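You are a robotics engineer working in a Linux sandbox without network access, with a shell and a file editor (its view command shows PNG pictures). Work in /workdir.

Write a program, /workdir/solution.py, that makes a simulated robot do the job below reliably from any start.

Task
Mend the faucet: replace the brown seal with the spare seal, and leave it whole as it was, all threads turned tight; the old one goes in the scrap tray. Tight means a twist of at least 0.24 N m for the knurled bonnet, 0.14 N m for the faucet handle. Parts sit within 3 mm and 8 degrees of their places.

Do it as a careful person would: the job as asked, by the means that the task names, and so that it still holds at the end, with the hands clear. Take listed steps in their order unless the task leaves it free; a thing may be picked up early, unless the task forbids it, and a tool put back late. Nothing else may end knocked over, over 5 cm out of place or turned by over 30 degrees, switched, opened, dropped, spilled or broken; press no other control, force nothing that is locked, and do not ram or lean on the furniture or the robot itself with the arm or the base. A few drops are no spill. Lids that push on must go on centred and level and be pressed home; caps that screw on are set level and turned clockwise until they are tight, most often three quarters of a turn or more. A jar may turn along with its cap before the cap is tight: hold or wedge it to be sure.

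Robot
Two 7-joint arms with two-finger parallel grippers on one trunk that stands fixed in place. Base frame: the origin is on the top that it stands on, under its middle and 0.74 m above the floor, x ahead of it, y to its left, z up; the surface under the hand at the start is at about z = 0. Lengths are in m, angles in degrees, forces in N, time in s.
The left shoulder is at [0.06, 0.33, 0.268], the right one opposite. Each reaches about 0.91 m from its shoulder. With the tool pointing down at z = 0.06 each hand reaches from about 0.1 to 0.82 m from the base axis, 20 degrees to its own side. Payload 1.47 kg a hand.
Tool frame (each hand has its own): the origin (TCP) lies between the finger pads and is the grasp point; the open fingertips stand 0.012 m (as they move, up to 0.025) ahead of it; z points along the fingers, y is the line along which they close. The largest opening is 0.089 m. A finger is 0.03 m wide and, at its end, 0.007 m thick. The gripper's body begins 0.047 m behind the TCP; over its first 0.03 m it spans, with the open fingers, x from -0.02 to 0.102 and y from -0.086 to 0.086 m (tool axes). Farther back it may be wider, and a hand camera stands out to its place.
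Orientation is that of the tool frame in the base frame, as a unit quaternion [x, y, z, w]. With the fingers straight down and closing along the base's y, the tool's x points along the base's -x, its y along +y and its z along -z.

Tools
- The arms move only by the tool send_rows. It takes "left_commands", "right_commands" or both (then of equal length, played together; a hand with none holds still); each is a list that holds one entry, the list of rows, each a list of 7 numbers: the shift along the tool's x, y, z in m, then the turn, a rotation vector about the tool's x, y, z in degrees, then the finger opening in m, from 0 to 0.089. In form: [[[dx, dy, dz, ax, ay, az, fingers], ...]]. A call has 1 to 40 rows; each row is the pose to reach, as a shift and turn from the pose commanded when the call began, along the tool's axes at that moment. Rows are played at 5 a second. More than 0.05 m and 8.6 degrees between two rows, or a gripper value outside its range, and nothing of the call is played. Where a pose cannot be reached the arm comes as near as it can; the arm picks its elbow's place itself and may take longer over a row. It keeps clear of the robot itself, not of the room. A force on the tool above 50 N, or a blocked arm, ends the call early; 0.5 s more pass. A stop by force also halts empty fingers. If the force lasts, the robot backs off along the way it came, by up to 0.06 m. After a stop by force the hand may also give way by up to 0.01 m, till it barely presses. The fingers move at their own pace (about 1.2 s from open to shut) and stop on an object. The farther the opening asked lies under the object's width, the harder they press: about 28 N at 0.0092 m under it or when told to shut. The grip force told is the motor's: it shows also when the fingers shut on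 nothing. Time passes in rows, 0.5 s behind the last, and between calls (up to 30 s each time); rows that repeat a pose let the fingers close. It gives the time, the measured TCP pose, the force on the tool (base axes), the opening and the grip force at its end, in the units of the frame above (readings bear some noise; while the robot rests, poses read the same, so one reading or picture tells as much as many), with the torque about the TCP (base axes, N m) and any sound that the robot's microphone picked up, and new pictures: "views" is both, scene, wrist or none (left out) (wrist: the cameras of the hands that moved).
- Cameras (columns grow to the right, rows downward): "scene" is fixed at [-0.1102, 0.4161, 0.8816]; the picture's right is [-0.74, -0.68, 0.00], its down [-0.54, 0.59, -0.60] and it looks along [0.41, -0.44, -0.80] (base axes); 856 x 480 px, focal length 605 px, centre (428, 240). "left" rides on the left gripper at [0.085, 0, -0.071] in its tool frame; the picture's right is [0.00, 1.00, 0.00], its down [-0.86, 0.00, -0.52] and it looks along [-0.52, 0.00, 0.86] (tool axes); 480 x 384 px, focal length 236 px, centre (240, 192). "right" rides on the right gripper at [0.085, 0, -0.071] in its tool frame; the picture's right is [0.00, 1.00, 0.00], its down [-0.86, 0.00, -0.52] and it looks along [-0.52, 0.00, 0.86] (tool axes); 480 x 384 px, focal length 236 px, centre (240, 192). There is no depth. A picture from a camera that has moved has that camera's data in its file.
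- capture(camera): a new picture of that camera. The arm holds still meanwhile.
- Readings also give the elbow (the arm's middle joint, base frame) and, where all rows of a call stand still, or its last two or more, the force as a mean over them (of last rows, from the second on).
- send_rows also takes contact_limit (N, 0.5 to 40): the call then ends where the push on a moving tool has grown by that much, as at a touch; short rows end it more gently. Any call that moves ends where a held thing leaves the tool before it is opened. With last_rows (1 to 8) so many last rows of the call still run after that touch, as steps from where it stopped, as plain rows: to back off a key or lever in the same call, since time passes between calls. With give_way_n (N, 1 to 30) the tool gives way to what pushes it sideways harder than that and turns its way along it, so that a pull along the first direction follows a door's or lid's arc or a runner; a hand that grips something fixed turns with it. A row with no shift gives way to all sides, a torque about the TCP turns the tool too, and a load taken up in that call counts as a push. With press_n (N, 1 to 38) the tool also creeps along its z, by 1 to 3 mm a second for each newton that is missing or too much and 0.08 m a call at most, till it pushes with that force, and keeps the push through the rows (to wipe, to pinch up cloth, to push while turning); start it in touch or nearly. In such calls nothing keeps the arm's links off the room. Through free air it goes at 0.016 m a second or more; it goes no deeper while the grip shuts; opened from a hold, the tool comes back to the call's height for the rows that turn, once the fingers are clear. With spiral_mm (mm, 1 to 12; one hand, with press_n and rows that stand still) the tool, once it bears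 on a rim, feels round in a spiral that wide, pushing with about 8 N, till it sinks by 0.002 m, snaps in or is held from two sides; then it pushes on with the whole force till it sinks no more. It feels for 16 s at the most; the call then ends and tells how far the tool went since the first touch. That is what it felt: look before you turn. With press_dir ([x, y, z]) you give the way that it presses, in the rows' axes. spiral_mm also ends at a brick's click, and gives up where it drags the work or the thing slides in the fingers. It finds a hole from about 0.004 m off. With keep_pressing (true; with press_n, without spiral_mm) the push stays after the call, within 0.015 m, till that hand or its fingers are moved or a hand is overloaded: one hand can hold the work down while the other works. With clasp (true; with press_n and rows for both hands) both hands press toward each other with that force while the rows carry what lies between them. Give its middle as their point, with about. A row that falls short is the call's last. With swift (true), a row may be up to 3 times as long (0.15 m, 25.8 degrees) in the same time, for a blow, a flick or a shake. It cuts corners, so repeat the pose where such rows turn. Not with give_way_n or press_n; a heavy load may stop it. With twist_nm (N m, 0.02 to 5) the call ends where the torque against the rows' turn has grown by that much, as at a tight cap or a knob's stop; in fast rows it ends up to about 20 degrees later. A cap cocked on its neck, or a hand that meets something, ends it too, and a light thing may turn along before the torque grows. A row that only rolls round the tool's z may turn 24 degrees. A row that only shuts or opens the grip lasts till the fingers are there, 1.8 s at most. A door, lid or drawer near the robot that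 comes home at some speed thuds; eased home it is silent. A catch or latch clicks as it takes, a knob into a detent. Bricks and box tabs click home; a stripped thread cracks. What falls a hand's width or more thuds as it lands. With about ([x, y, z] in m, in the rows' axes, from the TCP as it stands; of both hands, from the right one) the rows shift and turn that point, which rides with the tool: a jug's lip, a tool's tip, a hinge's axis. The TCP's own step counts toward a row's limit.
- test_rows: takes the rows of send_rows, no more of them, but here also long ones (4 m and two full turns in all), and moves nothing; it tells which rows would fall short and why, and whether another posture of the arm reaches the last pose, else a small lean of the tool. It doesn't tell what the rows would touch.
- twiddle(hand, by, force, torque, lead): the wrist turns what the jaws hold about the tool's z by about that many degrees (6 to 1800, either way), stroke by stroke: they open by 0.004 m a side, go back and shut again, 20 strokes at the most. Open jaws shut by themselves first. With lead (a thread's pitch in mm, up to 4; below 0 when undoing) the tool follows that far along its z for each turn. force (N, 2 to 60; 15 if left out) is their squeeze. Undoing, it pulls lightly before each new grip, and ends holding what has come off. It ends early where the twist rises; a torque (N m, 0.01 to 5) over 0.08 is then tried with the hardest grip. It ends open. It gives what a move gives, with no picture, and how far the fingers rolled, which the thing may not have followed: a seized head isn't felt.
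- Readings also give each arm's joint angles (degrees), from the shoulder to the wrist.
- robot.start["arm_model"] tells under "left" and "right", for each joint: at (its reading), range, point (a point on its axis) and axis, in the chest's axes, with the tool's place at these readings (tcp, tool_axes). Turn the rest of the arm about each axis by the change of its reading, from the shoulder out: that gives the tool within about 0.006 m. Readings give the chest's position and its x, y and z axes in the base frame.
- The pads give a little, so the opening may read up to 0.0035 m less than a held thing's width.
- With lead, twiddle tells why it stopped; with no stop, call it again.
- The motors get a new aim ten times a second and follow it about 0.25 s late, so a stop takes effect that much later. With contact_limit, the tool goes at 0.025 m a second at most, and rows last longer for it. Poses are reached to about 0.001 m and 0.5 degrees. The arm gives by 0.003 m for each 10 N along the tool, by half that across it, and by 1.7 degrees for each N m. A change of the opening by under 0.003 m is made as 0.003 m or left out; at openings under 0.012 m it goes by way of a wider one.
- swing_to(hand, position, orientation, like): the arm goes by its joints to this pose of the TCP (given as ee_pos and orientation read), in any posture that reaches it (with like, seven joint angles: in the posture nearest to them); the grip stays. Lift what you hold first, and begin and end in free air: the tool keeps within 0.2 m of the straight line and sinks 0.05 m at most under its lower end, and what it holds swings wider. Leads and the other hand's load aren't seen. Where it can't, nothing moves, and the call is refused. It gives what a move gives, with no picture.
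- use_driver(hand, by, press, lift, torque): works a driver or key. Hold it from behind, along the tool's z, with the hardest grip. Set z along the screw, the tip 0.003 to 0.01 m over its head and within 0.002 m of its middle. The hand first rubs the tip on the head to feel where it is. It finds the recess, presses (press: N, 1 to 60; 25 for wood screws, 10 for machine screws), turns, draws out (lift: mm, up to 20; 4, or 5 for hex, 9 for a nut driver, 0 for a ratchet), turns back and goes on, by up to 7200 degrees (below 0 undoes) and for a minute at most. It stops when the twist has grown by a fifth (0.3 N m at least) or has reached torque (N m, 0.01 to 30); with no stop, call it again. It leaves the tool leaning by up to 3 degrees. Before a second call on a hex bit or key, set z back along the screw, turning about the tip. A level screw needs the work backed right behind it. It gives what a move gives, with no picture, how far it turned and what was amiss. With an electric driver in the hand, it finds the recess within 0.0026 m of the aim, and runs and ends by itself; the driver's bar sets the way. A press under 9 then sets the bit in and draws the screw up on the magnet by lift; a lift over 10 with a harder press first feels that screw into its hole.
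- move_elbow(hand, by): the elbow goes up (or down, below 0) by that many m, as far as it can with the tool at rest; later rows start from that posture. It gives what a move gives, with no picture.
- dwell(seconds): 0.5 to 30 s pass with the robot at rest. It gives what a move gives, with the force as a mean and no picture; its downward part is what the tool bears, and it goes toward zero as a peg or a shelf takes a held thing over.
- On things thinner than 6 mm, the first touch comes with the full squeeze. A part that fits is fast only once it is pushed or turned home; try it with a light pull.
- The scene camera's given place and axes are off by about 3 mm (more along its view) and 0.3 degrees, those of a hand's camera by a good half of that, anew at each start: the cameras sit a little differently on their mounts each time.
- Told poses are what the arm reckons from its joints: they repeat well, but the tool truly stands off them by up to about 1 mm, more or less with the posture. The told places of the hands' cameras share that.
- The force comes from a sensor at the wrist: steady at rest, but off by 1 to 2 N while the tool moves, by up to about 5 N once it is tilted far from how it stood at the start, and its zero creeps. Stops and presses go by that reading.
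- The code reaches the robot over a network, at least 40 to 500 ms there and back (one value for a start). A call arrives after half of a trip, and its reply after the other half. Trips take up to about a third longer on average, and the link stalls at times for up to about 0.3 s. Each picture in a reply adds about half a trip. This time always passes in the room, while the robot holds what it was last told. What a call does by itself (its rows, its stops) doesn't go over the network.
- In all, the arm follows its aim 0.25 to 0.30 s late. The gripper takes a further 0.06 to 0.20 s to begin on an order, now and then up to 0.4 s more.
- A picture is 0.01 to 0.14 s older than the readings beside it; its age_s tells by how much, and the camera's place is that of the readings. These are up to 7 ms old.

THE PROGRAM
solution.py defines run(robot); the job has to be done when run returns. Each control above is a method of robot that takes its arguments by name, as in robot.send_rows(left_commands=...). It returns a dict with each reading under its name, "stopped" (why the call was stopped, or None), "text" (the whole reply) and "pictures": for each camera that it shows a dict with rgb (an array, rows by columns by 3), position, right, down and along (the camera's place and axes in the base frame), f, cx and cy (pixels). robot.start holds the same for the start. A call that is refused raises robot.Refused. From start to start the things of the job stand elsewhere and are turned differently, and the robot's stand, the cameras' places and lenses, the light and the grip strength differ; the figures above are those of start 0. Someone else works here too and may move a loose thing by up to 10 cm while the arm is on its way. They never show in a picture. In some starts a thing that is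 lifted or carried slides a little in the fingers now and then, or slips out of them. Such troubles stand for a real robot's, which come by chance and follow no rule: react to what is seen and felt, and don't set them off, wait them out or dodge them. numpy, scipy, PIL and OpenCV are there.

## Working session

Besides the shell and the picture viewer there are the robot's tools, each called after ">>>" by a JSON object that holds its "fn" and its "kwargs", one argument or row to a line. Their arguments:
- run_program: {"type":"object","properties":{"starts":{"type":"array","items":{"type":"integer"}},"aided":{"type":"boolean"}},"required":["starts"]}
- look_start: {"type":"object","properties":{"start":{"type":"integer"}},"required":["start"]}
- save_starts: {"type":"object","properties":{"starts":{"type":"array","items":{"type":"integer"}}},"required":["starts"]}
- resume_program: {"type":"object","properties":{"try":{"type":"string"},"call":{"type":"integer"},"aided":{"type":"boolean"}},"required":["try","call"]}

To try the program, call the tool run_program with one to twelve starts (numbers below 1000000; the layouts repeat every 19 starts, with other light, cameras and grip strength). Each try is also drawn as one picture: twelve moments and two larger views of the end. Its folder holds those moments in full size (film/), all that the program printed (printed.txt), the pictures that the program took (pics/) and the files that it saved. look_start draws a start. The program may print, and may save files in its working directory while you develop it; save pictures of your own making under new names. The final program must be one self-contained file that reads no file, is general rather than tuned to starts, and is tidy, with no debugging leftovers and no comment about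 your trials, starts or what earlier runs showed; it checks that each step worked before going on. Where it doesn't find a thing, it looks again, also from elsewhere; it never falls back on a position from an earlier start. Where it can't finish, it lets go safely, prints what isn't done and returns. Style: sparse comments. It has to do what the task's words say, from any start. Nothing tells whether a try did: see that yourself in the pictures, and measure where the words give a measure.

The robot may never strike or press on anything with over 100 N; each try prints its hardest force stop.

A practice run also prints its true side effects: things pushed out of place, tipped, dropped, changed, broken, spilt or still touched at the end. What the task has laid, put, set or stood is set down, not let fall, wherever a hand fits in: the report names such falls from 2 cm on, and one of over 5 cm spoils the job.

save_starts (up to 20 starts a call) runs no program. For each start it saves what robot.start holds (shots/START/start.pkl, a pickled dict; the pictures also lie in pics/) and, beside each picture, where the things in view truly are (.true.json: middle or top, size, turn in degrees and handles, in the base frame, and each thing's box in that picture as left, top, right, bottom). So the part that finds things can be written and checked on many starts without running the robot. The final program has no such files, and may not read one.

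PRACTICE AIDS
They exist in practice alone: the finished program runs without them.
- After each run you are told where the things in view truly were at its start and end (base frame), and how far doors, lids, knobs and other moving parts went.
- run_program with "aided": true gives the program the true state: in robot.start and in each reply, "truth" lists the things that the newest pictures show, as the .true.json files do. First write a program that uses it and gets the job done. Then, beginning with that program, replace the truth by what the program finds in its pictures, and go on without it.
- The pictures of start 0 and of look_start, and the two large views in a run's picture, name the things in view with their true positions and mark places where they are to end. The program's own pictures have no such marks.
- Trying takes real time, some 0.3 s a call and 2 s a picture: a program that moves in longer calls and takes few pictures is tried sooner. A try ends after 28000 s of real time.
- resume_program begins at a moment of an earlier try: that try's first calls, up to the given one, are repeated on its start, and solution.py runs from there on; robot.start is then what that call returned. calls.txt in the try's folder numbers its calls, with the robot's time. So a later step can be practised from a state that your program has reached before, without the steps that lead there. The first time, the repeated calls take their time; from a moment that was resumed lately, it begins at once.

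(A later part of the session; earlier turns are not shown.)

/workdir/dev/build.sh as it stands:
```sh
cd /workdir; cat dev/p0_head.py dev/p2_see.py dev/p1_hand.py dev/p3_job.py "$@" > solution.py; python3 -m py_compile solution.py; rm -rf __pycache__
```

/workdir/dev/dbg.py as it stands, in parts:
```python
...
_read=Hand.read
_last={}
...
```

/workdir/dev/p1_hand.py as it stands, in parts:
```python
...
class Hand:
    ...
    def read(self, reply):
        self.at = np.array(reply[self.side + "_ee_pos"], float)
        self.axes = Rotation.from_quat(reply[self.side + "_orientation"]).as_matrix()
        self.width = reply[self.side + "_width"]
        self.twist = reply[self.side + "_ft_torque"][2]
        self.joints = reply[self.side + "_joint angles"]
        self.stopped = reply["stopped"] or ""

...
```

```bash
cd /workdir; sed -n '421,$p' dev/p3_job.py; cat dev/dbg.py; cat dev/b.sh
```

```text
        start = SPINDLE_TOP + part.height + 0.032
        self.descend(hand, axis, start, max(hand.opening, loose_fit(part)))
        self.descend(hand, axis, part.seat + part.height + 0.005, 0.015)
        if part is SPARE:
            hand.touch(part.seat + part.height + 0.005, 30.0, 0.001)
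        bottom = hand.at[2] - tip_reach(0.015) - part.height
        hand.to_height(hand.at[2] + 0.004)
        return bottom if bottom > part.seat - (0.002 if part is BONNET else 0.004) else None

    def hold_on_faucet(self, hand, part, axis, bottom):
        """Grips a part that sits on the faucet with its bottom at this height."""
        if not (self.descend(hand, axis, bottom + part.grip, loose_fit(part)) and hand.grip(part)):
            raise Dropped
        hand.note(axis + UP * (bottom + part.height / 2))

    def regrip(self, part, yaw):
        """Opens, turns the wrist alone to this yaw and grips again; gives the twist sensor's zero."""
        hand = self.left
        hand.fingers(loose_fit(part))
        hand.roll_to(yaw)
        hand.settle(self.faucet)
        zero = hand.twist
        if not hand.grip(part):
            raise Dropped
        hand.note(self.faucet + UP * (hand.at[2] - part.grip + part.height / 2))
        return zero

    def thread_holds(self):
        """A light pull tells whether the held part is on its thread."""
        hand = self.left
        height = hand.pos[2]
        if not hand.touch(height + 0.007, 4.5, 0.003):
            return False
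        hand.to_height(height, step=0.004)
        return True

    def lift_off(self, hand, part, axis, bottom):
        """Takes hold of the topmost part on the faucet and brings it clear of the spindle."""
        self.hold_on_faucet(hand, part, axis, bottom)
        for _ in range(18):
            if not (part.tight and self.thread_holds()):
                break
            hand.go(hand.pos + 0.0007 * UP, 180, turn=20.0)
            self.regrip(part, 0)
        clear = max(SPINDLE_TOP + part.grip + 0.008, hand.pos[2] + 0.002)
        if not (hand.wring(clear) if part in (OLD_SEAL, SPARE) else not hand.touch(clear, 15.0, 0.005)):
            raise Dropped

    def lost(self, hand, part, axis):
        """After a slip: the height of the part's bottom if it is on the spindle, else None."""
        below = flat(hand.held_centre())
        self.back_off()
        bottom = self.feel_part(hand, part, axis)
        if bottom is None and apart(below, axis) > 0.07:
            self.places[part] = below
        return bottom

    def take_off(self, hand, part, axis, bottom):
        """Takes a part off the faucet and sets it down; False if it slips out on the way."""
        for _ in range(5):
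            spots = self.destinations(part, self.faucet)
            try:
                self.lift_off(self.use(hand), part, axis, bottom)
                self.mounted.remove(part)
                self.put_away(hand, spots)
                return True
            except Dropped:
                bottom = self.lost(hand, part, axis)
                self.mounted = [other for other in self.mounted if other is not part] + [part] * (bottom is not None)
                if bottom is None:
                    return False
        raise Unfinished(f"the {part.name} does not come off")

    def set_aside(self, part):
        self.take_off(self.left, part, self.faucet, part.seat)
        self.make_ready(part)

    def scrap(self, part):
        self.locate_tray()
        axis = self.feel_axis(self.right, part)
        if self.take_off(self.right, part, self.faucet if axis is None else axis, part.seat):
            self.locate_tray()
            if self.in_tray(self.places[part]):
                return
        for _ in range(10):
            view, sighting = self.find(part)
            self.locate_tray()
            if self.in_tray(sighting.centre):
                self.places[part] = flat(sighting.centre)
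                return
            self.shift(part, view, sighting)
        raise Unfinished(f"the {part.name} did not get into the tray")

    def line_up(self, part):
        """Brings the held part over the spindle; gives the height of the TCP over the part's bottom."""
        hand = self.left
        grip = hand.hold[2] + part.height / 2
        over = self.faucet + UP * (SPINDLE_TOP + 0.01 + part.height / 2) - tool_axes(0) @ hand.hold
        if not (hand.follow(self.route(hand.pose(), (over, 0, 0), part)) and hand.go(over, step=0.01)):
            return None
        hand.settle(self.faucet, hand.hold)
        return grip

    def push_on(self, seal, grip):
        """Starts the seal on the spindle in a soft grip, then works it down in a hard one."""
        hand = self.left
        hand.touch(SPINDLE_TOP + grip - 0.005, 3.0, 0.0015)
        hand.to_height(hand.at[2] - 0.004, step=0.001)
        hand.fingers(0.0, seal)
        if hand.width < 0.0195:     # with the spindle in it, it would stay round
            return False
        hand.wring(seal.seat + grip + 0.004)
        return True

    def slip_on(self, part, grip):
        """Feels the held part's hole down the spindle with light straight touches."""
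        hand = self.left
        offsets = lattice(0.003, 0.0002)
        chance = np.exp(-(offsets ** 2).sum(1) / (2 * 0.001 ** 2))
        for attempt in range(16):
            hand.touch(part.seat + grip - 0.004, 5.0, 0.0025)
            tried, bottom = flat(hand.held_centre()) - self.faucet, hand.at[2] - grip
            if part.tight:
                if self.thread_holds():
                    return True
            elif bottom < (part.seat if attempt < 5 else SPINDLE_TOP - 0.017) + 0.008:
                return True
            else:
                hand.to_height(hand.at[2] + 0.004)
            chance *= 1 - 0.9 * np.exp(-((offsets - tried) ** 2).sum(1) / (2 * 0.0006 ** 2))
            hand.go(hand.pos + flat(self.faucet + offsets[chance.argmax()] - hand.held_centre()))
        return False

    def screw_tight(self, part):
        """Half turns until the twist rises, then small steps until it is well above what the part needs."""
        hand = self.left
        height, slack = hand.at[2], 5
        for _ in range(14):
            zero, above = self.regrip(part, 180), 0
            while hand.yaw > -10 and (slack < 5 or hand.yaw > 1):
                if slack < 5:
                    hand.go(yaw=hand.yaw - 3)
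                    twist = hand.twist - zero
                    slack = 0 if twist > 0.06 else slack + 1
                    above = above + 1 if twist > 1.15 * part.tight else 0
                    if above > 5 or twist > 1.45 * part.tight:
                        return True
                elif not hand.go(flat(hand.pos) + UP * (height - 0.002 * (hand.yaw > 179)), 0, turn=10.0, twist_nm=0.07):
                    slack, height = 0, hand.pos[2]
            height = hand.at[2]
        return False

    def mount(self, part):
        """Brings a loose part onto the spindle; gives the height of its bottom there, or None."""
        hand = self.left
        spots = self.free_spots(part, self.faucet)
        try:
            self.take(part)
            grip = self.line_up(part)
            if not (grip and (self.push_on if part is SPARE else self.slip_on)(part, grip)):
                hand.touch(max(hand.pos[2], SPINDLE_TOP + part.grip + 0.008), 15.0, 0.005)
                self.put_away(hand, spots)
                return None
        except Dropped:
            return self.lost(hand, part, self.faucet)
        return self.feel_part(hand, part, self.faucet)

    def put_on(self, part):
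        hand = self.use(self.left)
        for _ in range(8):
            bottom = self.mount(part)
            if bottom is None:
                continue
            self.mounted.append(part)
            tight = True
            if part.tight:
                try:
                    self.hold_on_faucet(hand, part, self.faucet, bottom)
                    tight = self.screw_tight(part)
                except Dropped:
                    tight = False
                bottom = self.feel_part(hand, part, self.faucet) or part.seat
            if tight and bottom < part.seat + 0.0025:
                return
            self.take_off(hand, part, self.faucet, bottom)
        raise Unfinished(f"the {part.name} does not go home")

    def withdraw(self):
        """Sets down whatever is still held and parks both arms."""
        for hand in (self.left, self.right):
            with suppress(Dropped):
                if hand.part:
                    hand.touch(0.02)
        self.back_off()
        self.use(self.left)
        self.use(self.right)


def run(robot):
    job = Job(robot)
    steps = [("find the faucet", job.locate_faucet), ("lay the spare seal ready", partial(job.make_ready, SPARE)),
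             *[(f"take the {part.name} off", partial(job.set_aside, part)) for part in (HANDLE, BONNET, RING)],
             ("put the brown seal in the scrap tray", partial(job.scrap, OLD_SEAL)),
             *[(f"put the {part.name} on", partial(job.put_on, part)) for part in (SPARE, RING, BONNET, HANDLE)]]
    try:
        while steps:
            steps[0][1]()
            del steps[0]
        print("The faucet is mended.")
    except (Unfinished, robot.Refused) as reason:
        print(f"Stopped: {reason}. Not done: {', '.join(name for name, _ in steps)}.")
    with suppress(robot.Refused):
        job.withdraw()


import sys as _sys, pickle as _pk, time as _time
LOG = open("log.txt", "w")
def log(*a):
    print(*a, file=LOG, flush=True)
def _who():
    f=_sys._getframe(2); n=[]
    while f:
        if f.f_code.co_name not in("play","follow","go","<genexpr>","<module>","mend","run","_run_code","_run_module_code","run_path","_run_module_as_main","_w"): n.append(f.f_code.co_name)
        f=f.f_back
    return "<".join(n[:3])
_read=Hand.read
_last={}
def _r(self,r):
    _read(self,r)
    s=""
    for t in r.get("truth") or []:
        if "scrap" in t["name"] or "leaf" in t["name"] or t["name"].split()[-1] not in("seal","ring","bonnet","handle"): continue
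        k=(tuple(t["centre"]),t["tilt"],round(t["yaw"]))
        if _last.get(t["name"])!=k: s+=f" | {t['name'].split()[0][:5]} {[round(v*1000) for v in t['centre']]} y{t['yaw']:.0f} t{t['tilt']}"
        _last[t["name"]]=k
    st=self.stopped.split(": ",1)[-1][:34] if self.stopped else ("SHORT "+r["text"].split("out of reach")[-1][:70].replace("\n"," ")+str(self.joints) if "out of reach" in r["text"] else "")
    snd=[l for l in r["text"].split("\n") if "sound" in l.lower() or "heard" in l.lower()]
    yaw=np.degrees(np.arctan2(-self.axes[0,1],self.axes[1,1]))
    log(f"{r['time_s']:.1f} {self.side[0]} {_who()} {np.round(self.at*1000,1).tolist()} y{yaw:.0f} w{self.width*1000:.1f} F{r[self.side+'_wrist_force']} t{self.twist} {st}{' '.join(snd)}{s}")
Hand.read=_r
def _wrap(name,show):
    fn=globals()[name]
    def _w(*a,**k):
        t=_time.process_time(); out=fn(*a,**k); log("  #",name,show(a,out),f"{_time.process_time()-t:.1f}s"); return out
    globals()[name]=_w
_s=lambda o:o and f"{o.score:.2f} {np.round(o.centre*1000,1).tolist()} ax{np.round(o.axis,2).tolist()} lv{o.level}"
_wrap("find_loose",lambda a,o:a[0].name+" "+_s(o))
_wrap("find_faucet",lambda a,o:_s(o))
_wrap("find_tray",lambda a,o:_s(o))
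_wrap("likely_places",lambda a,o:a[0].name+str(np.round(o[:6,:2],3).tolist()))
def _m(name,show):
    fn=getattr(Job,name)
    def _w(*a,**k):
        log("==",name,*[x.name for x in a if isinstance(x,Part)])
        try: out=fn(*a,**k)
        except Dropped: log("== DROPPED in",name); raise
        log("==",name,"->",show(a,out)); return out
    setattr(Job,name,_w)
_m("feel_axis",lambda a,o:o if o is None else np.round(o*1000,2))
_m("feel_part",lambda a,o:o and round((o-a[2].seat)*1000,1))
_m("slip_on",lambda a,o:o)
_m("push_on",lambda a,o:o)
_m("screw_tight",lambda a,o:o)
_m("take",lambda a,o:np.round(a[0].left.hold*1000,2))
_m("shift",lambda a,o:o)
_m("take_off",lambda a,o:o)
_m("put_on",lambda a,o:o)
_m("scrap",lambda a,o:o)

import json as _json
_shots=[]
def _look(self):
    r=self.robot.capture(camera=self.side)
    _shots.append({"t":r["time_s"],"who":_who2(),"truth":r.get("truth")}); _json.dump(_shots,open("shots.json","w"))
    return View(r["pictures"][self.side])
def _who2():
    f=_sys._getframe(2); p=f.f_locals.get("part"); q=f.f_locals.get("place")
    return [f.f_code.co_name,p and p.name,None if q is None else [float(x) for x in q]]
Hand.look=_look
sh /workdir/dev/build.sh "$@" && python3 -c "import runpy,os; os.chdir('/tmp'); runpy.run_path('/workdir/solution.py'); print('ok')"
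```

```bash
cd /workdir; sh dev/b.sh dev/dbg.py
```

```text
ok
```

>>> {"fn": "run_program", "kwargs": {
  "starts": [40,44,47,48,53,56],
  "aided": true
}}

```text
start 40: the program crashed; ended at 6 s after 4 calls; force stops 0; side effects: none; picture: runs/032_start40/film.png
truly, at the start (base frame, m): spare seal middle [0.401, 0.34, 0.005], turned -166.0 degrees; knurled bonnet middle [0.17, 0.045, 0.08], turned -90.0 degrees; faucet handle middle [0.17, 0.045, 0.14], turned -90.0 degrees; faucet leaflet middle [0.501, 0.091, 0.133], turned -96.0 degrees
truly, at the end (base frame, m): spare seal middle [0.401, 0.34, 0.005], turned -166.0 degrees; faucet leaflet middle [0.501, 0.091, 0.133], turned -96.0 degrees; silver coin middle [0.78, 0.35, 0.191], turned 109.0 degrees; silver coin middle [0.78, 0.315, 0.191], turned 32.0 degrees
Traceback (most recent call last):
  File "solution.py", line 1109, in run
    steps[0][1]()
    ~~~~~~~~~~~^^
  File "solution.py", line 629, in locate_faucet
    self.before = [self.survey(*survey) for survey in SURVEYS[::-1]][::-1]
                   ~~~~~~~~~~~^^^^^^^^^
  File "solution.py", line 623, in survey
    views.append(hand.look())
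                 ~~~~~~~~~^^
  File "solution.py", line 1176, in _look
    _shots.append({"t":r["time_s"],"who":_who2(),"truth":r.get("truth")}); _json.dump(_shots,open("shots.json","w"))
                       ~^^^^^^^^^^
KeyError: 'time_s'

start 44: the program crashed; ended at 8 s after 4 calls; force stops 0; side effects: none; picture: runs/032_start44/film.png
truly, at the start (base frame, m): spare seal middle [0.215, 0.152, 0.015], turned 118.0 degrees; knurled bonnet middle [0.22, -0.005, 0.08], turned -90.0 degrees; faucet handle middle [0.22, -0.005, 0.14], turned -90.0 degrees; scrap top [0.24, -0.305, 0.004], turned -90.0 degrees; faucet leaflet middle [0.472, -0.048, 0.133], turned -109.0 degrees
truly, at the end (base frame, m): spare seal middle [0.215, 0.152, 0.015], turned 118.0 degrees; knurled bonnet middle [0.22, -0.005, 0.08], turned -90.0 degrees; faucet handle middle [0.22, -0.005, 0.14], turned -90.0 degrees; scrap tray middle [0.24, -0.305, 0.01], turned -90.0 degrees
Traceback (most recent call last):
  File "solution.py", line 1109, in run
    steps[0][1]()
    ~~~~~~~~~~~^^
  File "solution.py", line 629, in locate_faucet
    self.before = [self.survey(*survey) for survey in SURVEYS[::-1]][::-1]
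                   ~~~~~~~~~~~^^^^^^^^^
  File "solution.py", line 623, in survey
    views.append(hand.look())
                 ~~~~~~~~~^^
  File "solution.py", line 1176, in _look
    _shots.append({"t":r["time_s"],"who":_who2(),"truth":r.get("truth")}); _json.dump(_shots,open("shots.json","w"))
                       ~^^^^^^^^^^
KeyError: 'time_s'

start 47: the program crashed; ended at 9 s after 4 calls; force stops 0; side effects: none; picture: runs/032_start47/film.png
truly, at the start (base frame, m): spare seal middle [0.182, 0.254, 0.005], turned 27.0 degrees; knurled bonnet middle [0.27, -0.105, 0.08], turned -90.0 degrees; faucet handle middle [0.27, -0.105, 0.14], turned -90.0 degrees; scrap top [0.29, -0.405, 0.004], turned -90.0 degrees; faucet leaflet middle [0.573, -0.025, 0.133], turned -108.0 degrees; scrap tray middle [0.29, -0.405, 0.01], turned -90.0 degrees
truly, at the end (base frame, m): spare seal middle [0.182, 0.254, 0.005], turned 27.0 degrees; knurled bonnet middle [0.27, -0.105, 0.08], turned -90.0 degrees; faucet handle middle [0.27, -0.105, 0.14], turned -90.0 degrees; scrap top [0.29, -0.405, 0.004], turned -90.0 degrees; scrap tray middle [0.29, -0.405, 0.01], turned -90.0 degrees
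Traceback (most recent call last):
  File "solution.py", line 1109, in run
    steps[0][1]()
    ~~~~~~~~~~~^^
  File "solution.py", line 629, in locate_faucet
    self.before = [self.survey(*survey) for survey in SURVEYS[::-1]][::-1]
                   ~~~~~~~~~~~^^^^^^^^^
  File "solution.py", line 623, in survey
    views.append(hand.look())
                 ~~~~~~~~~^^
  File "solution.py", line 1176, in _look
    _shots.append({"t":r["time_s"],"who":_who2(),"truth":r.get("truth")}); _json.dump(_shots,open("shots.json","w"))
                       ~^^^^^^^^^^
KeyError: 'time_s'

start 48: the program crashed; ended at 6 s after 4 calls; force stops 0; side effects: none; picture: runs/032_start48/film.png
truly, at the start (base frame, m): spare seal middle [0.162, 0.212, 0.005], turned -85.0 degrees; knurled bonnet middle [0.22, 0.045, 0.08], turned -90.0 degrees; faucet handle middle [0.22, 0.045, 0.14], turned -90.0 degrees; scrap top [0.24, -0.255, 0.004], turned -90.0 degrees; faucet leaflet middle [0.525, 0.171, 0.133], turned -94.0 degrees; scrap tray middle [0.24, -0.255, 0.01], turned -90.0 degrees
truly, at the end (base frame, m): spare seal middle [0.162, 0.212, 0.005], turned -85.0 degrees; knurled bonnet middle [0.22, 0.045, 0.08], turned -90.0 degrees; faucet handle middle [0.22, 0.045, 0.14], turned -90.0 degrees; scrap top [0.24, -0.255, 0.004], turned -90.0 degrees; faucet leaflet middle [0.525, 0.171, 0.133], turned -94.0 degrees; scrap tray middle [0.24, -0.255, 0.01], turned -90.0 degrees
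Traceback (most recent call last):
  File "solution.py", line 1109, in run
    steps[0][1]()
    ~~~~~~~~~~~^^
  File "solution.py", line 629, in locate_faucet
    self.before = [self.survey(*survey) for survey in SURVEYS[::-1]][::-1]
                   ~~~~~~~~~~~^^^^^^^^^
  File "solution.py", line 623, in survey
    views.append(hand.look())
                 ~~~~~~~~~^^
  File "solution.py", line 1176, in _look
    _shots.append({"t":r["time_s"],"who":_who2(),"truth":r.get("truth")}); _json.dump(_shots,open("shots.json","w"))
                       ~^^^^^^^^^^
KeyError: 'time_s'

start 53: the program crashed; ended at 7 s after 4 calls; force stops 0; side effects: none; picture: runs/032_start53/film.png
truly, at the start (base frame, m): knurled bonnet middle [0.22, -0.005, 0.08], turned -90.0 degrees; faucet handle middle [0.22, -0.005, 0.14], turned -90.0 degrees; scrap top [0.24, -0.305, 0.004], turned -90.0 degrees; faucet leaflet middle [0.503, 0.028, 0.133], turned -109.0 degrees; scrap tray middle [0.24, -0.305, 0.01], turned -90.0 degrees
truly, at the end (base frame, m): knurled bonnet middle [0.22, -0.005, 0.08], turned -90.0 degrees; faucet handle middle [0.22, -0.005, 0.14], turned -90.0 degrees; scrap top [0.24, -0.305, 0.004], turned -90.0 degrees; scrap tray middle [0.24, -0.305, 0.01], turned -90.0 degrees; faucet leaflet middle [0.503, 0.028, 0.133], turned -109.0 degrees
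Traceback (most recent call last):
  File "solution.py", line 1109, in run
    steps[0][1]()
    ~~~~~~~~~~~^^
  File "solution.py", line 629, in locate_faucet
    self.before = [self.survey(*survey) for survey in SURVEYS[::-1]][::-1]
                   ~~~~~~~~~~~^^^^^^^^^
  File "solution.py", line 623, in survey
    views.append(hand.look())
                 ~~~~~~~~~^^
  File "solution.py", line 1176, in _look
    _shots.append({"t":r["time_s"],"who":_who2(),"truth":r.get("truth")}); _json.dump(_shots,open("shots.json","w"))
                       ~^^^^^^^^^^
KeyError: 'time_s'

start 56: the program crashed; ended at 6 s after 4 calls; force stops 0; side effects: none; picture: runs/032_start56/film.png
truly, at the start (base frame, m): spare seal middle [0.095, 0.205, 0.005], turned -105.0 degrees; knurled bonnet middle [0.27, -0.105, 0.08], turned -90.0 degrees; faucet handle middle [0.27, -0.105, 0.14], turned -90.0 degrees; scrap top [0.29, -0.405, 0.004], turned -90.0 degrees; faucet leaflet middle [0.55, 0.028, 0.133], turned -77.0 degrees; scrap tray middle [0.29, -0.405, 0.01], turned -90.0 degrees
truly, at the end (base frame, m): spare seal middle [0.095, 0.205, 0.005], turned -105.0 degrees; knurled bonnet middle [0.27, -0.105, 0.08], turned -90.0 degrees; faucet handle middle [0.27, -0.105, 0.14], turned -90.0 degrees; scrap tray middle [0.29, -0.405, 0.01], turned -90.0 degrees
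Traceback (most recent call last):
  File "solution.py", line 1109, in run
    steps[0][1]()
    ~~~~~~~~~~~^^
  File "solution.py", line 629, in locate_faucet
    self.before = [self.survey(*survey) for survey in SURVEYS[::-1]][::-1]
                   ~~~~~~~~~~~^^^^^^^^^
  File "solution.py", line 623, in survey
    views.append(hand.look())
                 ~~~~~~~~~^^
  File "solution.py", line 1176, in _look
    _shots.append({"t":r["time_s"],"who":_who2(),"truth":r.get("truth")}); _json.dump(_shots,open("shots.json","w"))
                       ~^^^^^^^^^^
KeyError: 'time_s'
```

```bash
cd /workdir; cat dev/pk.py; ls runs/032_start56/pics | head; python3 - <<'E'
import re
s=open('dev/dbg.py').read()
s=s.replace('''    _read(self,r)
    s=""''','''    _read(self,r)
    _last["t"]=r["time_s"]
    s=""''')
s=s.replace('''{"t":r["time_s"],"who"''','''{"t":_last.get("t"),"side":self.side,"who"''')
open('dev/dbg.py','w').write(s)
E
sh dev/b.sh dev/dbg.py
```

```text
import sys,glob
def pics(run):
    d='runs/'+run
    T=[float(l.split()[1]) for l in open(d+'/calls.txt') if 'capture' in l]
    F=sorted((f for f in glob.glob(d+'/pics/*.png') if not f.split('/')[-1].startswith('000')),key=lambda f:int(f.split('/')[-1].split('_')[0]))
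    return list(zip(T,F))
if __name__=='__main__':
    print(' '.join(f for t,f in pics(sys.argv[1]) if float(sys.argv[2])<=t<=float(sys.argv[3])))
000_left.json
000_left.png
000_right.json
000_right.png
000_scene.json
000_scene.png
005_left.json
005_left.png
ok
```

>>> {"fn": "run_program", "kwargs": {
  "starts": [56],
  "aided": true
}}

```text
start 56: the program ran to its end; ended at 866 s after 483 calls; force stops 0; side effects: none; picture: runs/033_start56/film.png
truly, at the start (base frame, m): spare seal middle [0.095, 0.205, 0.005], turned -105.0 degrees; knurled bonnet middle [0.27, -0.105, 0.08], turned -90.0 degrees; faucet handle middle [0.27, -0.105, 0.14], turned -90.0 degrees; scrap top [0.29, -0.405, 0.004], turned -90.0 degrees; faucet leaflet middle [0.55, 0.028, 0.133], turned -77.0 degrees; scrap tray middle [0.29, -0.405, 0.01], turned -90.0 degrees
truly, at the end (base frame, m): knurled bonnet middle [0.27, -0.105, 0.081], turned 88.0 degrees; faucet handle middle [0.27, -0.105, 0.14], turned -99.0 degrees; scrap tray middle [0.29, -0.405, 0.01], turned -90.0 degrees
The faucet is mended.
```

```bash
cd /workdir; python3 dev/ov.py runs/033_*; cat dev/ov.py; grep -E "^==|#" runs/033_start56/log.txt | cut -c1-150
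```

```text
033_start56 866 fa0.57 73:shift 423:DROP@push_on f27.9 pushx0t1 f-0.5 slipx1t0 f-0.1 slipx1t0 f4.1 tw0.41 f0.0 slipx1t0 f3.3 tw0.22 f-1.7 
import sys,re,os
for d in sys.argv[1:]:
    if not os.path.exists(d+'/log.txt'): print(d,'no log'); continue
    t=0; out=[]; touches=0; shifts=0; tw=0; maxF=0; tilt=0; inop=None
    for l in open(d+'/log.txt'):
        l=l.strip()
        if l[0].isdigit():
            t=int(float(l.split()[0]))
            if 'touch<slip_on' in l: touches+=1
            m=re.search(r'F\[(.*?)\] t(\S+)',l); F=max(abs(float(x)) for x in m[1].split(',')); tw=float(m[2])
            if F>18: out.append(f'{t}:F{F:.0f}@{l.split()[2][:22]}')
            if 'SHORT' in l or 'block' in l: out.append(f'{t}:SHORT@{l.split()[2][:22]}')
            if 'thud' in l or 'crack' in l: out.append(f'{t}:SOUND')
            if inop:
                for x in re.findall(r' y-?\d+ t(\d+)(?: |$)',l): tilt=max(tilt,int(x))
        elif l.startswith('# find_loose'):
            m=re.search(r'find_loose (\w+).*? (-?\d\.\d\d) \[(.*?)\] ax\[(.*?)\]',l); ax=m[4].split(', ')
            if float(m[2])<{'spare':.9,'faucet':.65,'knurled':.75,'white':.8,'brown':.62}[m[1]] or float(ax[2])<.5: out.append(f"{t}:{m[1][:5]}{m[2]}@{','.join(str(round(float(x))) for x in m[3].split(', '))}/{','.join(ax) if float(ax[2])<.5 else 'up'}")
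        elif l.startswith('# find_faucet'): out.append('fa'+l.split()[2])
        elif l.startswith('# likely') and t>70: out.append(f'{t}:survey')
        elif l.startswith('== DROPPED'): out.append(f'{t}:DROP@{l.split()[-1]}')
        elif l.startswith('== SAB'): out.append(f'{t}:{l[3:]}')
        elif l.startswith('== shift') and '->' not in l: out.append(f'{t}:shift')
        elif re.match(r'== (slip_on|push_on) [a-z]',l): touches=0; tilt=0; inop=1
        elif re.match(r'== (slip_on|push_on) ->',l): out.append(f"{l[3:7]}{'' if 'True' in l else 'FAIL'}x{touches}t{tilt}"); inop=None
        elif l.startswith('== feel_part ->'): out.append('f'+l.split()[-1])
        elif l.startswith('== screw_tight ->'): out.append(f"tw{tw}{'' if 'True' in l else 'FAIL'}")
    print(d.split('/')[-1],t,' '.join(out[:34]),'...' if len(out)>34 else '')
  # find_faucet 0.57 [271.1, -106.0, 140.0] ax[0.0, 0.0, 1.0] lv0.105 0.1s
== feel_axis faucet handle
== feel_axis -> [ 269.5 -104.9    0. ]
  # likely_places spare seal[[0.096, 0.204], [0.252, -0.171]] 0.0s
  # find_loose spare seal 1.00 [97.0, 206.6, 4.5] ax[0.0, 0.0, 1.0] lv0.0 0.1s
== shift spare seal
== shift -> None
  # find_loose spare seal 0.99 [198.7, 106.1, 4.5] ax[0.0, 0.0, 1.0] lv0.0 0.1s
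== take_off faucet handle
== take_off -> True
  # find_loose faucet handle 0.74 [367.8, -7.9, 35.0] ax[0.0, 0.0, 1.0] lv0.0 0.1s
== take_off knurled bonnet
== take_off -> True
  # find_loose knurled bonnet 0.88 [182.4, 15.7, 16.5] ax[0.0, 0.0, 1.0] lv0.0 0.2s
== take_off white pressure ring
== take_off -> True
  # find_loose white pressure ring 0.93 [134.1, 117.5, 4.0] ax[0.0, 0.0, 1.0] lv0.0 0.1s
== scrap brown seal
  # find_tray 0.69 [290.0, -410.0, 20.0] ax[1.0, 0.0, 0.0] lv0.0 1.0s
  # find_tray 0.53 [275.0, -125.0, 20.0] ax[0.0, 1.0, 0.0] lv0.0 1.0s
  # find_tray 0.48 [300.0, -400.0, 20.0] ax[0.98, 0.17, 0.0] lv0.0 1.0s
  # find_tray 0.39 [300.0, -110.0, 20.0] ax[-0.98, 0.17, 0.0] lv0.0 1.0s
  # find_tray 0.80 [290.0, -405.0, 20.0] ax[1.0, 0.0, 0.0] lv0.0 0.5s
== feel_axis brown seal
== feel_axis -> [ 269.6 -105.3    0. ]
== take_off brown seal
== take_off -> True
  # find_tray 0.72 [290.0, -410.0, 20.0] ax[1.0, 0.0, 0.0] lv0.0 0.4s
== scrap -> None
== put_on spare seal
== take spare seal
  # find_loose spare seal 0.99 [198.5, 106.3, 4.5] ax[0.0, 0.0, 1.0] lv0.0 0.1s
== take -> [-0.06 -0.04 22.  ]
== push_on spare seal
== DROPPED in push_on
== feel_part spare seal
== feel_part -> 27.9
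== take_off spare seal
== take_off -> True
== take spare seal
  # find_loose spare seal 1.00 [200.5, 93.5, 4.5] ax[0.0, 0.0, 1.0] lv0.0 0.1s
== take -> [ 0.04 -0.04 22.1 ]
== push_on spare seal
== push_on -> True
== feel_part spare seal
== feel_part -> -0.5
== put_on -> None
== put_on white pressure ring
== take white pressure ring
  # find_loose white pressure ring 0.93 [134.5, 117.7, 4.0] ax[0.0, 0.0, 1.0] lv0.0 0.1s
== take -> [-0.04  0.04 21.7 ]
== slip_on white pressure ring
== slip_on -> True
== feel_part white pressure ring
== feel_part -> -0.1
== put_on -> None
== put_on knurled bonnet
== take knurled bonnet
  # find_loose knurled bonnet 0.87 [182.2, 15.7, 16.5] ax[0.0, 0.0, 1.0] lv0.0 0.3s
== take -> [ 0.73  0.1  17.  ]
== slip_on knurled bonnet
== slip_on -> True
== feel_part knurled bonnet
== feel_part -> 4.1
== screw_tight knurled bonnet
== screw_tight -> True
== feel_part knurled bonnet
== feel_part -> 0.0
== put_on -> None
== put_on faucet handle
== take faucet handle
  # find_loose faucet handle 0.74 [367.8, -7.9, 35.0] ax[0.0, 0.0, 1.0] lv0.0 0.1s
== take -> [-0. -0. 20.]
== slip_on faucet handle
== slip_on -> True
== feel_part faucet handle
== feel_part -> 3.3
== screw_tight faucet handle
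== screw_tight -> True
== feel_part faucet handle
== feel_part -> -1.7
== put_on -> None
```

View /workdir/runs/033_start56/film.png

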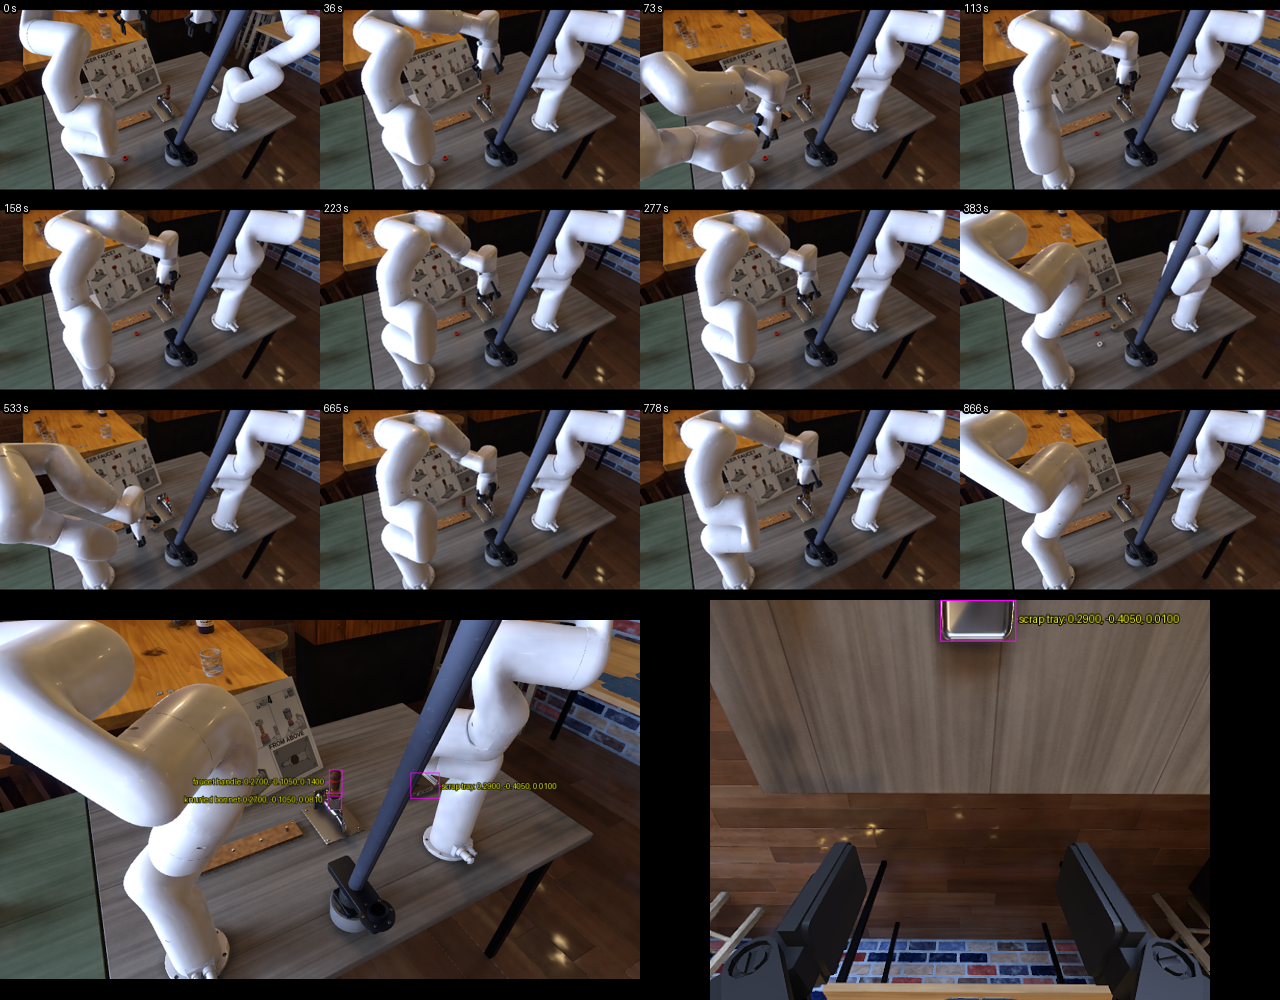

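>>> {"fn": "run_program", "kwargs": {
  "starts": [40,44,47,48,53],
  "aided": true
}}

```text
start 40: the program ran to its end; ended at 886 s after 436 calls; force stops 0; side effects: none; picture: runs/034_start40/film.png
truly, at the start (base frame, m): spare seal middle [0.401, 0.34, 0.005], turned -166.0 degrees; knurled bonnet middle [0.17, 0.045, 0.08], turned -90.0 degrees; faucet handle middle [0.17, 0.045, 0.14], turned -90.0 degrees; faucet leaflet middle [0.501, 0.091, 0.133], turned -96.0 degrees
truly, at the end (base frame, m): faucet handle middle [0.17, 0.045, 0.14], turned -81.0 degrees; brown seal middle [0.19, -0.255, 0.009], turned -90.0 degrees; scrap top [0.19, -0.255, 0.004], turned -90.0 degrees; tin beaker middle [0.28, 0.9, 0.058], turned -90.0 degrees
The faucet is mended.

start 44: the program ran to its end; ended at 977 s after 441 calls; force stops 0; side effects: none; picture: runs/034_start44/film.png
truly, at the start (base frame, m): spare seal middle [0.215, 0.152, 0.015], turned 118.0 degrees; knurled bonnet middle [0.22, -0.005, 0.08], turned -90.0 degrees; faucet handle middle [0.22, -0.005, 0.14], turned -90.0 degrees; scrap top [0.24, -0.305, 0.004], turned -90.0 degrees; faucet leaflet middle [0.472, -0.048, 0.133], turned -109.0 degrees
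truly, at the end (base frame, m): knurled bonnet middle [0.22, -0.005, 0.081], turned 103.0 degrees; faucet handle middle [0.22, -0.005, 0.14], turned -81.0 degrees; tin beaker middle [0.33, 0.85, 0.058], turned -90.0 degrees; scrap tray middle [0.24, -0.305, 0.01], turned -90.0 degrees
The faucet is mended.

start 47: the program ran to its end; ended at 763 s after 438 calls; force stops 0; side effects: none; picture: runs/034_start47/film.png
truly, at the start (base frame, m): spare seal middle [0.182, 0.254, 0.005], turned 27.0 degrees; knurled bonnet middle [0.27, -0.105, 0.08], turned -90.0 degrees; faucet handle middle [0.27, -0.105, 0.14], turned -90.0 degrees; scrap top [0.29, -0.405, 0.004], turned -90.0 degrees; faucet leaflet middle [0.573, -0.025, 0.133], turned -108.0 degrees; scrap tray middle [0.29, -0.405, 0.01], turned -90.0 degrees
truly, at the end (base frame, m): knurled bonnet middle [0.27, -0.105, 0.081], turned 105.0 degrees; faucet handle middle [0.27, -0.105, 0.14], turned -83.0 degrees; scrap tray middle [0.29, -0.405, 0.01], turned -90.0 degrees
The faucet is mended.

start 48: the program ran to its end; ended at 767 s after 422 calls; force stops 0; side effects: none; picture: runs/034_start48/film.png
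truly, at the start (base frame, m): spare seal middle [0.162, 0.212, 0.005], turned -85.0 degrees; knurled bonnet middle [0.22, 0.045, 0.08], turned -90.0 degrees; faucet handle middle [0.22, 0.045, 0.14], turned -90.0 degrees; scrap top [0.24, -0.255, 0.004], turned -90.0 degrees; faucet leaflet middle [0.525, 0.171, 0.133], turned -94.0 degrees; scrap tray middle [0.24, -0.255, 0.01], turned -90.0 degrees
truly, at the end (base frame, m): knurled bonnet middle [0.22, 0.045, 0.081], turned 107.0 degrees; faucet handle middle [0.22, 0.045, 0.14], turned -79.0 degrees; brown seal middle [0.235, -0.26, 0.009], turned -90.0 degrees; scrap top [0.24, -0.255, 0.004], turned -90.0 degrees; scrap tray middle [0.24, -0.255, 0.01], turned -90.0 degrees
The faucet is mended.

start 53: the program ran to its end; ended at 852 s after 437 calls; force stops 0; side effects: none; picture: runs/034_start53/film.png
truly, at the start (base frame, m): knurled bonnet middle [0.22, -0.005, 0.08], turned -90.0 degrees; faucet handle middle [0.22, -0.005, 0.14], turned -90.0 degrees; scrap top [0.24, -0.305, 0.004], turned -90.0 degrees; faucet leaflet middle [0.503, 0.028, 0.133], turned -109.0 degrees; scrap tray middle [0.24, -0.305, 0.01], turned -90.0 degrees
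truly, at the end (base frame, m): knurled bonnet middle [0.22, -0.005, 0.081], turned 103.0 degrees; faucet handle middle [0.22, -0.005, 0.14], turned -110.0 degrees; brown seal middle [0.239, -0.305, 0.009], turned -150.0 degrees; scrap top [0.241, -0.305, 0.004], turned -90.0 degrees; scrap tray middle [0.241, -0.305, 0.01], turned -90.0 degrees
The faucet is mended.
```

```bash
cd /workdir; python3 dev/ov.py runs/034_*
```

```text
034_start40 886 fa0.76 75:survey 80:shift pushx0t3 f0.0 slipx1t0 f0.2 slipx3t0 f4.4 tw0.37 f0.2 slipx1t0 f3.3 tw0.24 f-0.9 
034_start44 976 fa0.75 89:survey 92:shift pushx0t1 f0.3 slipx1t0 f0.0 slipx1t0 f4.4 tw0.42 f0.1 slipx1t0 f3.6 tw0.21 f-1.1 
034_start47 763 fa0.54 74:shift pushx0t1 f-0.3 slipx1t0 f-0.2 slipx1t0 f4.3 tw0.44 f0.0 slipx1t0 f3.1 tw0.24 f-1.3 
034_start48 767 fa0.69 70:shift pushx0t4 f0.0 slipx1t0 f-0.1 slipx1t0 f4.4 tw0.34 f0.1 slipx1t0 f3.3 tw0.22 f-1.3 
034_start53 852 fa0.75 74:survey 80:shift pushx0t5 f-0.1 slipx1t0 f-0.1 slipx1t0 f4.4 tw0.45 f0.1 slipx1t0 f3.7 tw0.22 f-1.0 
```

```bash
cd /workdir; awk '/== scrap brown/,/== scrap ->/' runs/034_start53/log.txt | tail -22 | cut -c1-190; awk '/== scrap brown/,/== scrap ->/' runs/034_start40/log.txt | tail -14 | cut -c1-190
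```

```text
381.2 r feel_axis<scrap [219.5, -5.8, 102.9] y-90 w38.8 F[0.4, -0.3, 0.0] t0.01 
382.9 r roll_to<feel_axis<scrap [219.3, -5.8, 102.6] y0 w38.8 F[0.0, -0.1, -0.2] t-0.01 
384.9 r fingers<grip<feel_axis [219.3, -5.4, 102.7] y0 w22.8 F[-0.2, 1.0, 0.2] t0.03 
386.7 r fingers<feel_axis<scrap [219.3, -5.4, 102.6] y0 w38.8 F[0.1, 0.0, 0.0] t0.02 
== feel_axis -> [219.5  -5.4   0. ]
== take_off brown seal
388.0 r fingers<descend<hold_on_faucet [219.3, -5.4, 102.6] y0 w38.8 F[0.0, -0.1, 0.0] t0.02 
389.0 r descend<hold_on_faucet<lift_off [219.3, -5.4, 102.6] y0 w38.8 F[0.1, -0.2, 0.0] t0.02 
389.9 r to_height<touch<descend [219.3, -5.4, 102.6] y0 w38.8 F[0.2, -0.1, 0.2] t0.02 
391.9 r fingers<grip<hold_on_faucet [219.3, -5.4, 102.6] y0 w22.8 F[0.0, -0.2, 0.3] t0.02 
400.7 r wring<lift_off<take_off [219.2, -5.1, 125.4] y-45 w22.8 F[0.3, 0.7, -5.0] t0.0 
409.4 r wring<lift_off<take_off [219.0, -5.7, 150.3] y-0 w22.8 F[0.1, -0.3, -0.2] t0.02 
413.1 r set_down<put_away<take_off [242.9, -310.5, 45.9] y-60 w22.8 F[-0.1, -0.1, 0.2] t0.0 
415.0 r to_height<touch<set_down [242.1, -310.0, 32.3] y-60 w22.8 F[-0.1, -0.2, 1.1] t0.02 the force on the tool changed by a
416.8 r fingers<set_down<put_away [242.3, -310.0, 32.3] y-60 w38.8 F[0.2, 0.0, 0.2] t0.02 
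419.1 r set_down<put_away<take_off [247.6, -319.3, 70.8] y-60 w38.8 F[0.3, -0.2, -0.2] t0.02 
== take_off -> True
421.3 r fingers<locate_tray<scrap [247.7, -319.3, 70.7] y-60 w88.8 F[0.3, -0.2, 0.1] t0.02 
423.1 r to_height<swing<locate_tray [247.7, -319.5, 279.0] y-60 w88.8 F[0.4, -0.1, -0.1] t0.02 
424.2 r swing<locate_tray<scrap [239.9, -305.2, 299.8] y-45 w88.8 F[-0.2, 0.0, 0.1] t0.01 
  # find_tray 0.62 [240.0, -310.0, 20.0] ax[1.0, 0.0, 0.0] lv0.0 0.5s
== scrap -> None
418.9 r to_height<touch<descend [169.7, 44.6, 102.2] y0 w38.7 F[-0.2, -0.4, 0.5] t0.0 
420.8 r fingers<grip<hold_on_faucet [169.7, 44.6, 102.2] y0 w22.9 F[-0.1, -0.3, 0.7] t0.0 
429.6 r wring<lift_off<take_off [169.9, 44.7, 124.7] y-45 w22.9 F[-0.3, 0.9, -4.6] t0.0 
438.3 r wring<lift_off<take_off [169.8, 44.4, 150.3] y-0 w22.9 F[0.2, -0.2, 0.4] t0.0 
444.1 r set_down<put_away<take_off [196.4, -254.7, 45.1] y-0 w22.9 F[-0.1, -0.5, 0.2] t-0.02 
445.9 r to_height<touch<set_down [196.3, -254.9, 32.2] y-0 w22.9 F[-0.1, -0.1, 1.7] t-0.01 the force on the tool changed by a
448.5 r fingers<set_down<put_away [194.6, -255.1, 32.1] y-0 w38.7 F[0.1, -0.3, 0.6] t-0.01 
450.9 r set_down<put_away<take_off [205.2, -255.0, 71.3] y-0 w38.7 F[0.0, -0.6, 0.2] t-0.03 
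== take_off -> True
453.0 r fingers<locate_tray<scrap [205.3, -255.0, 71.2] y-0 w88.4 F[0.0, -0.6, 0.3] t-0.02 
454.8 r to_height<swing<locate_tray [205.7, -254.6, 280.1] y-0 w88.4 F[0.1, -0.3, 0.2] t-0.01 
456.6 r swing<locate_tray<scrap [190.2, -255.3, 299.9] y-45 w88.4 F[0.1, -0.2, 0.8] t-0.01 
  # find_tray 0.67 [195.0, -255.0, 20.0] ax[1.0, 0.0, 0.0] lv0.0 0.5s
== scrap -> None
```

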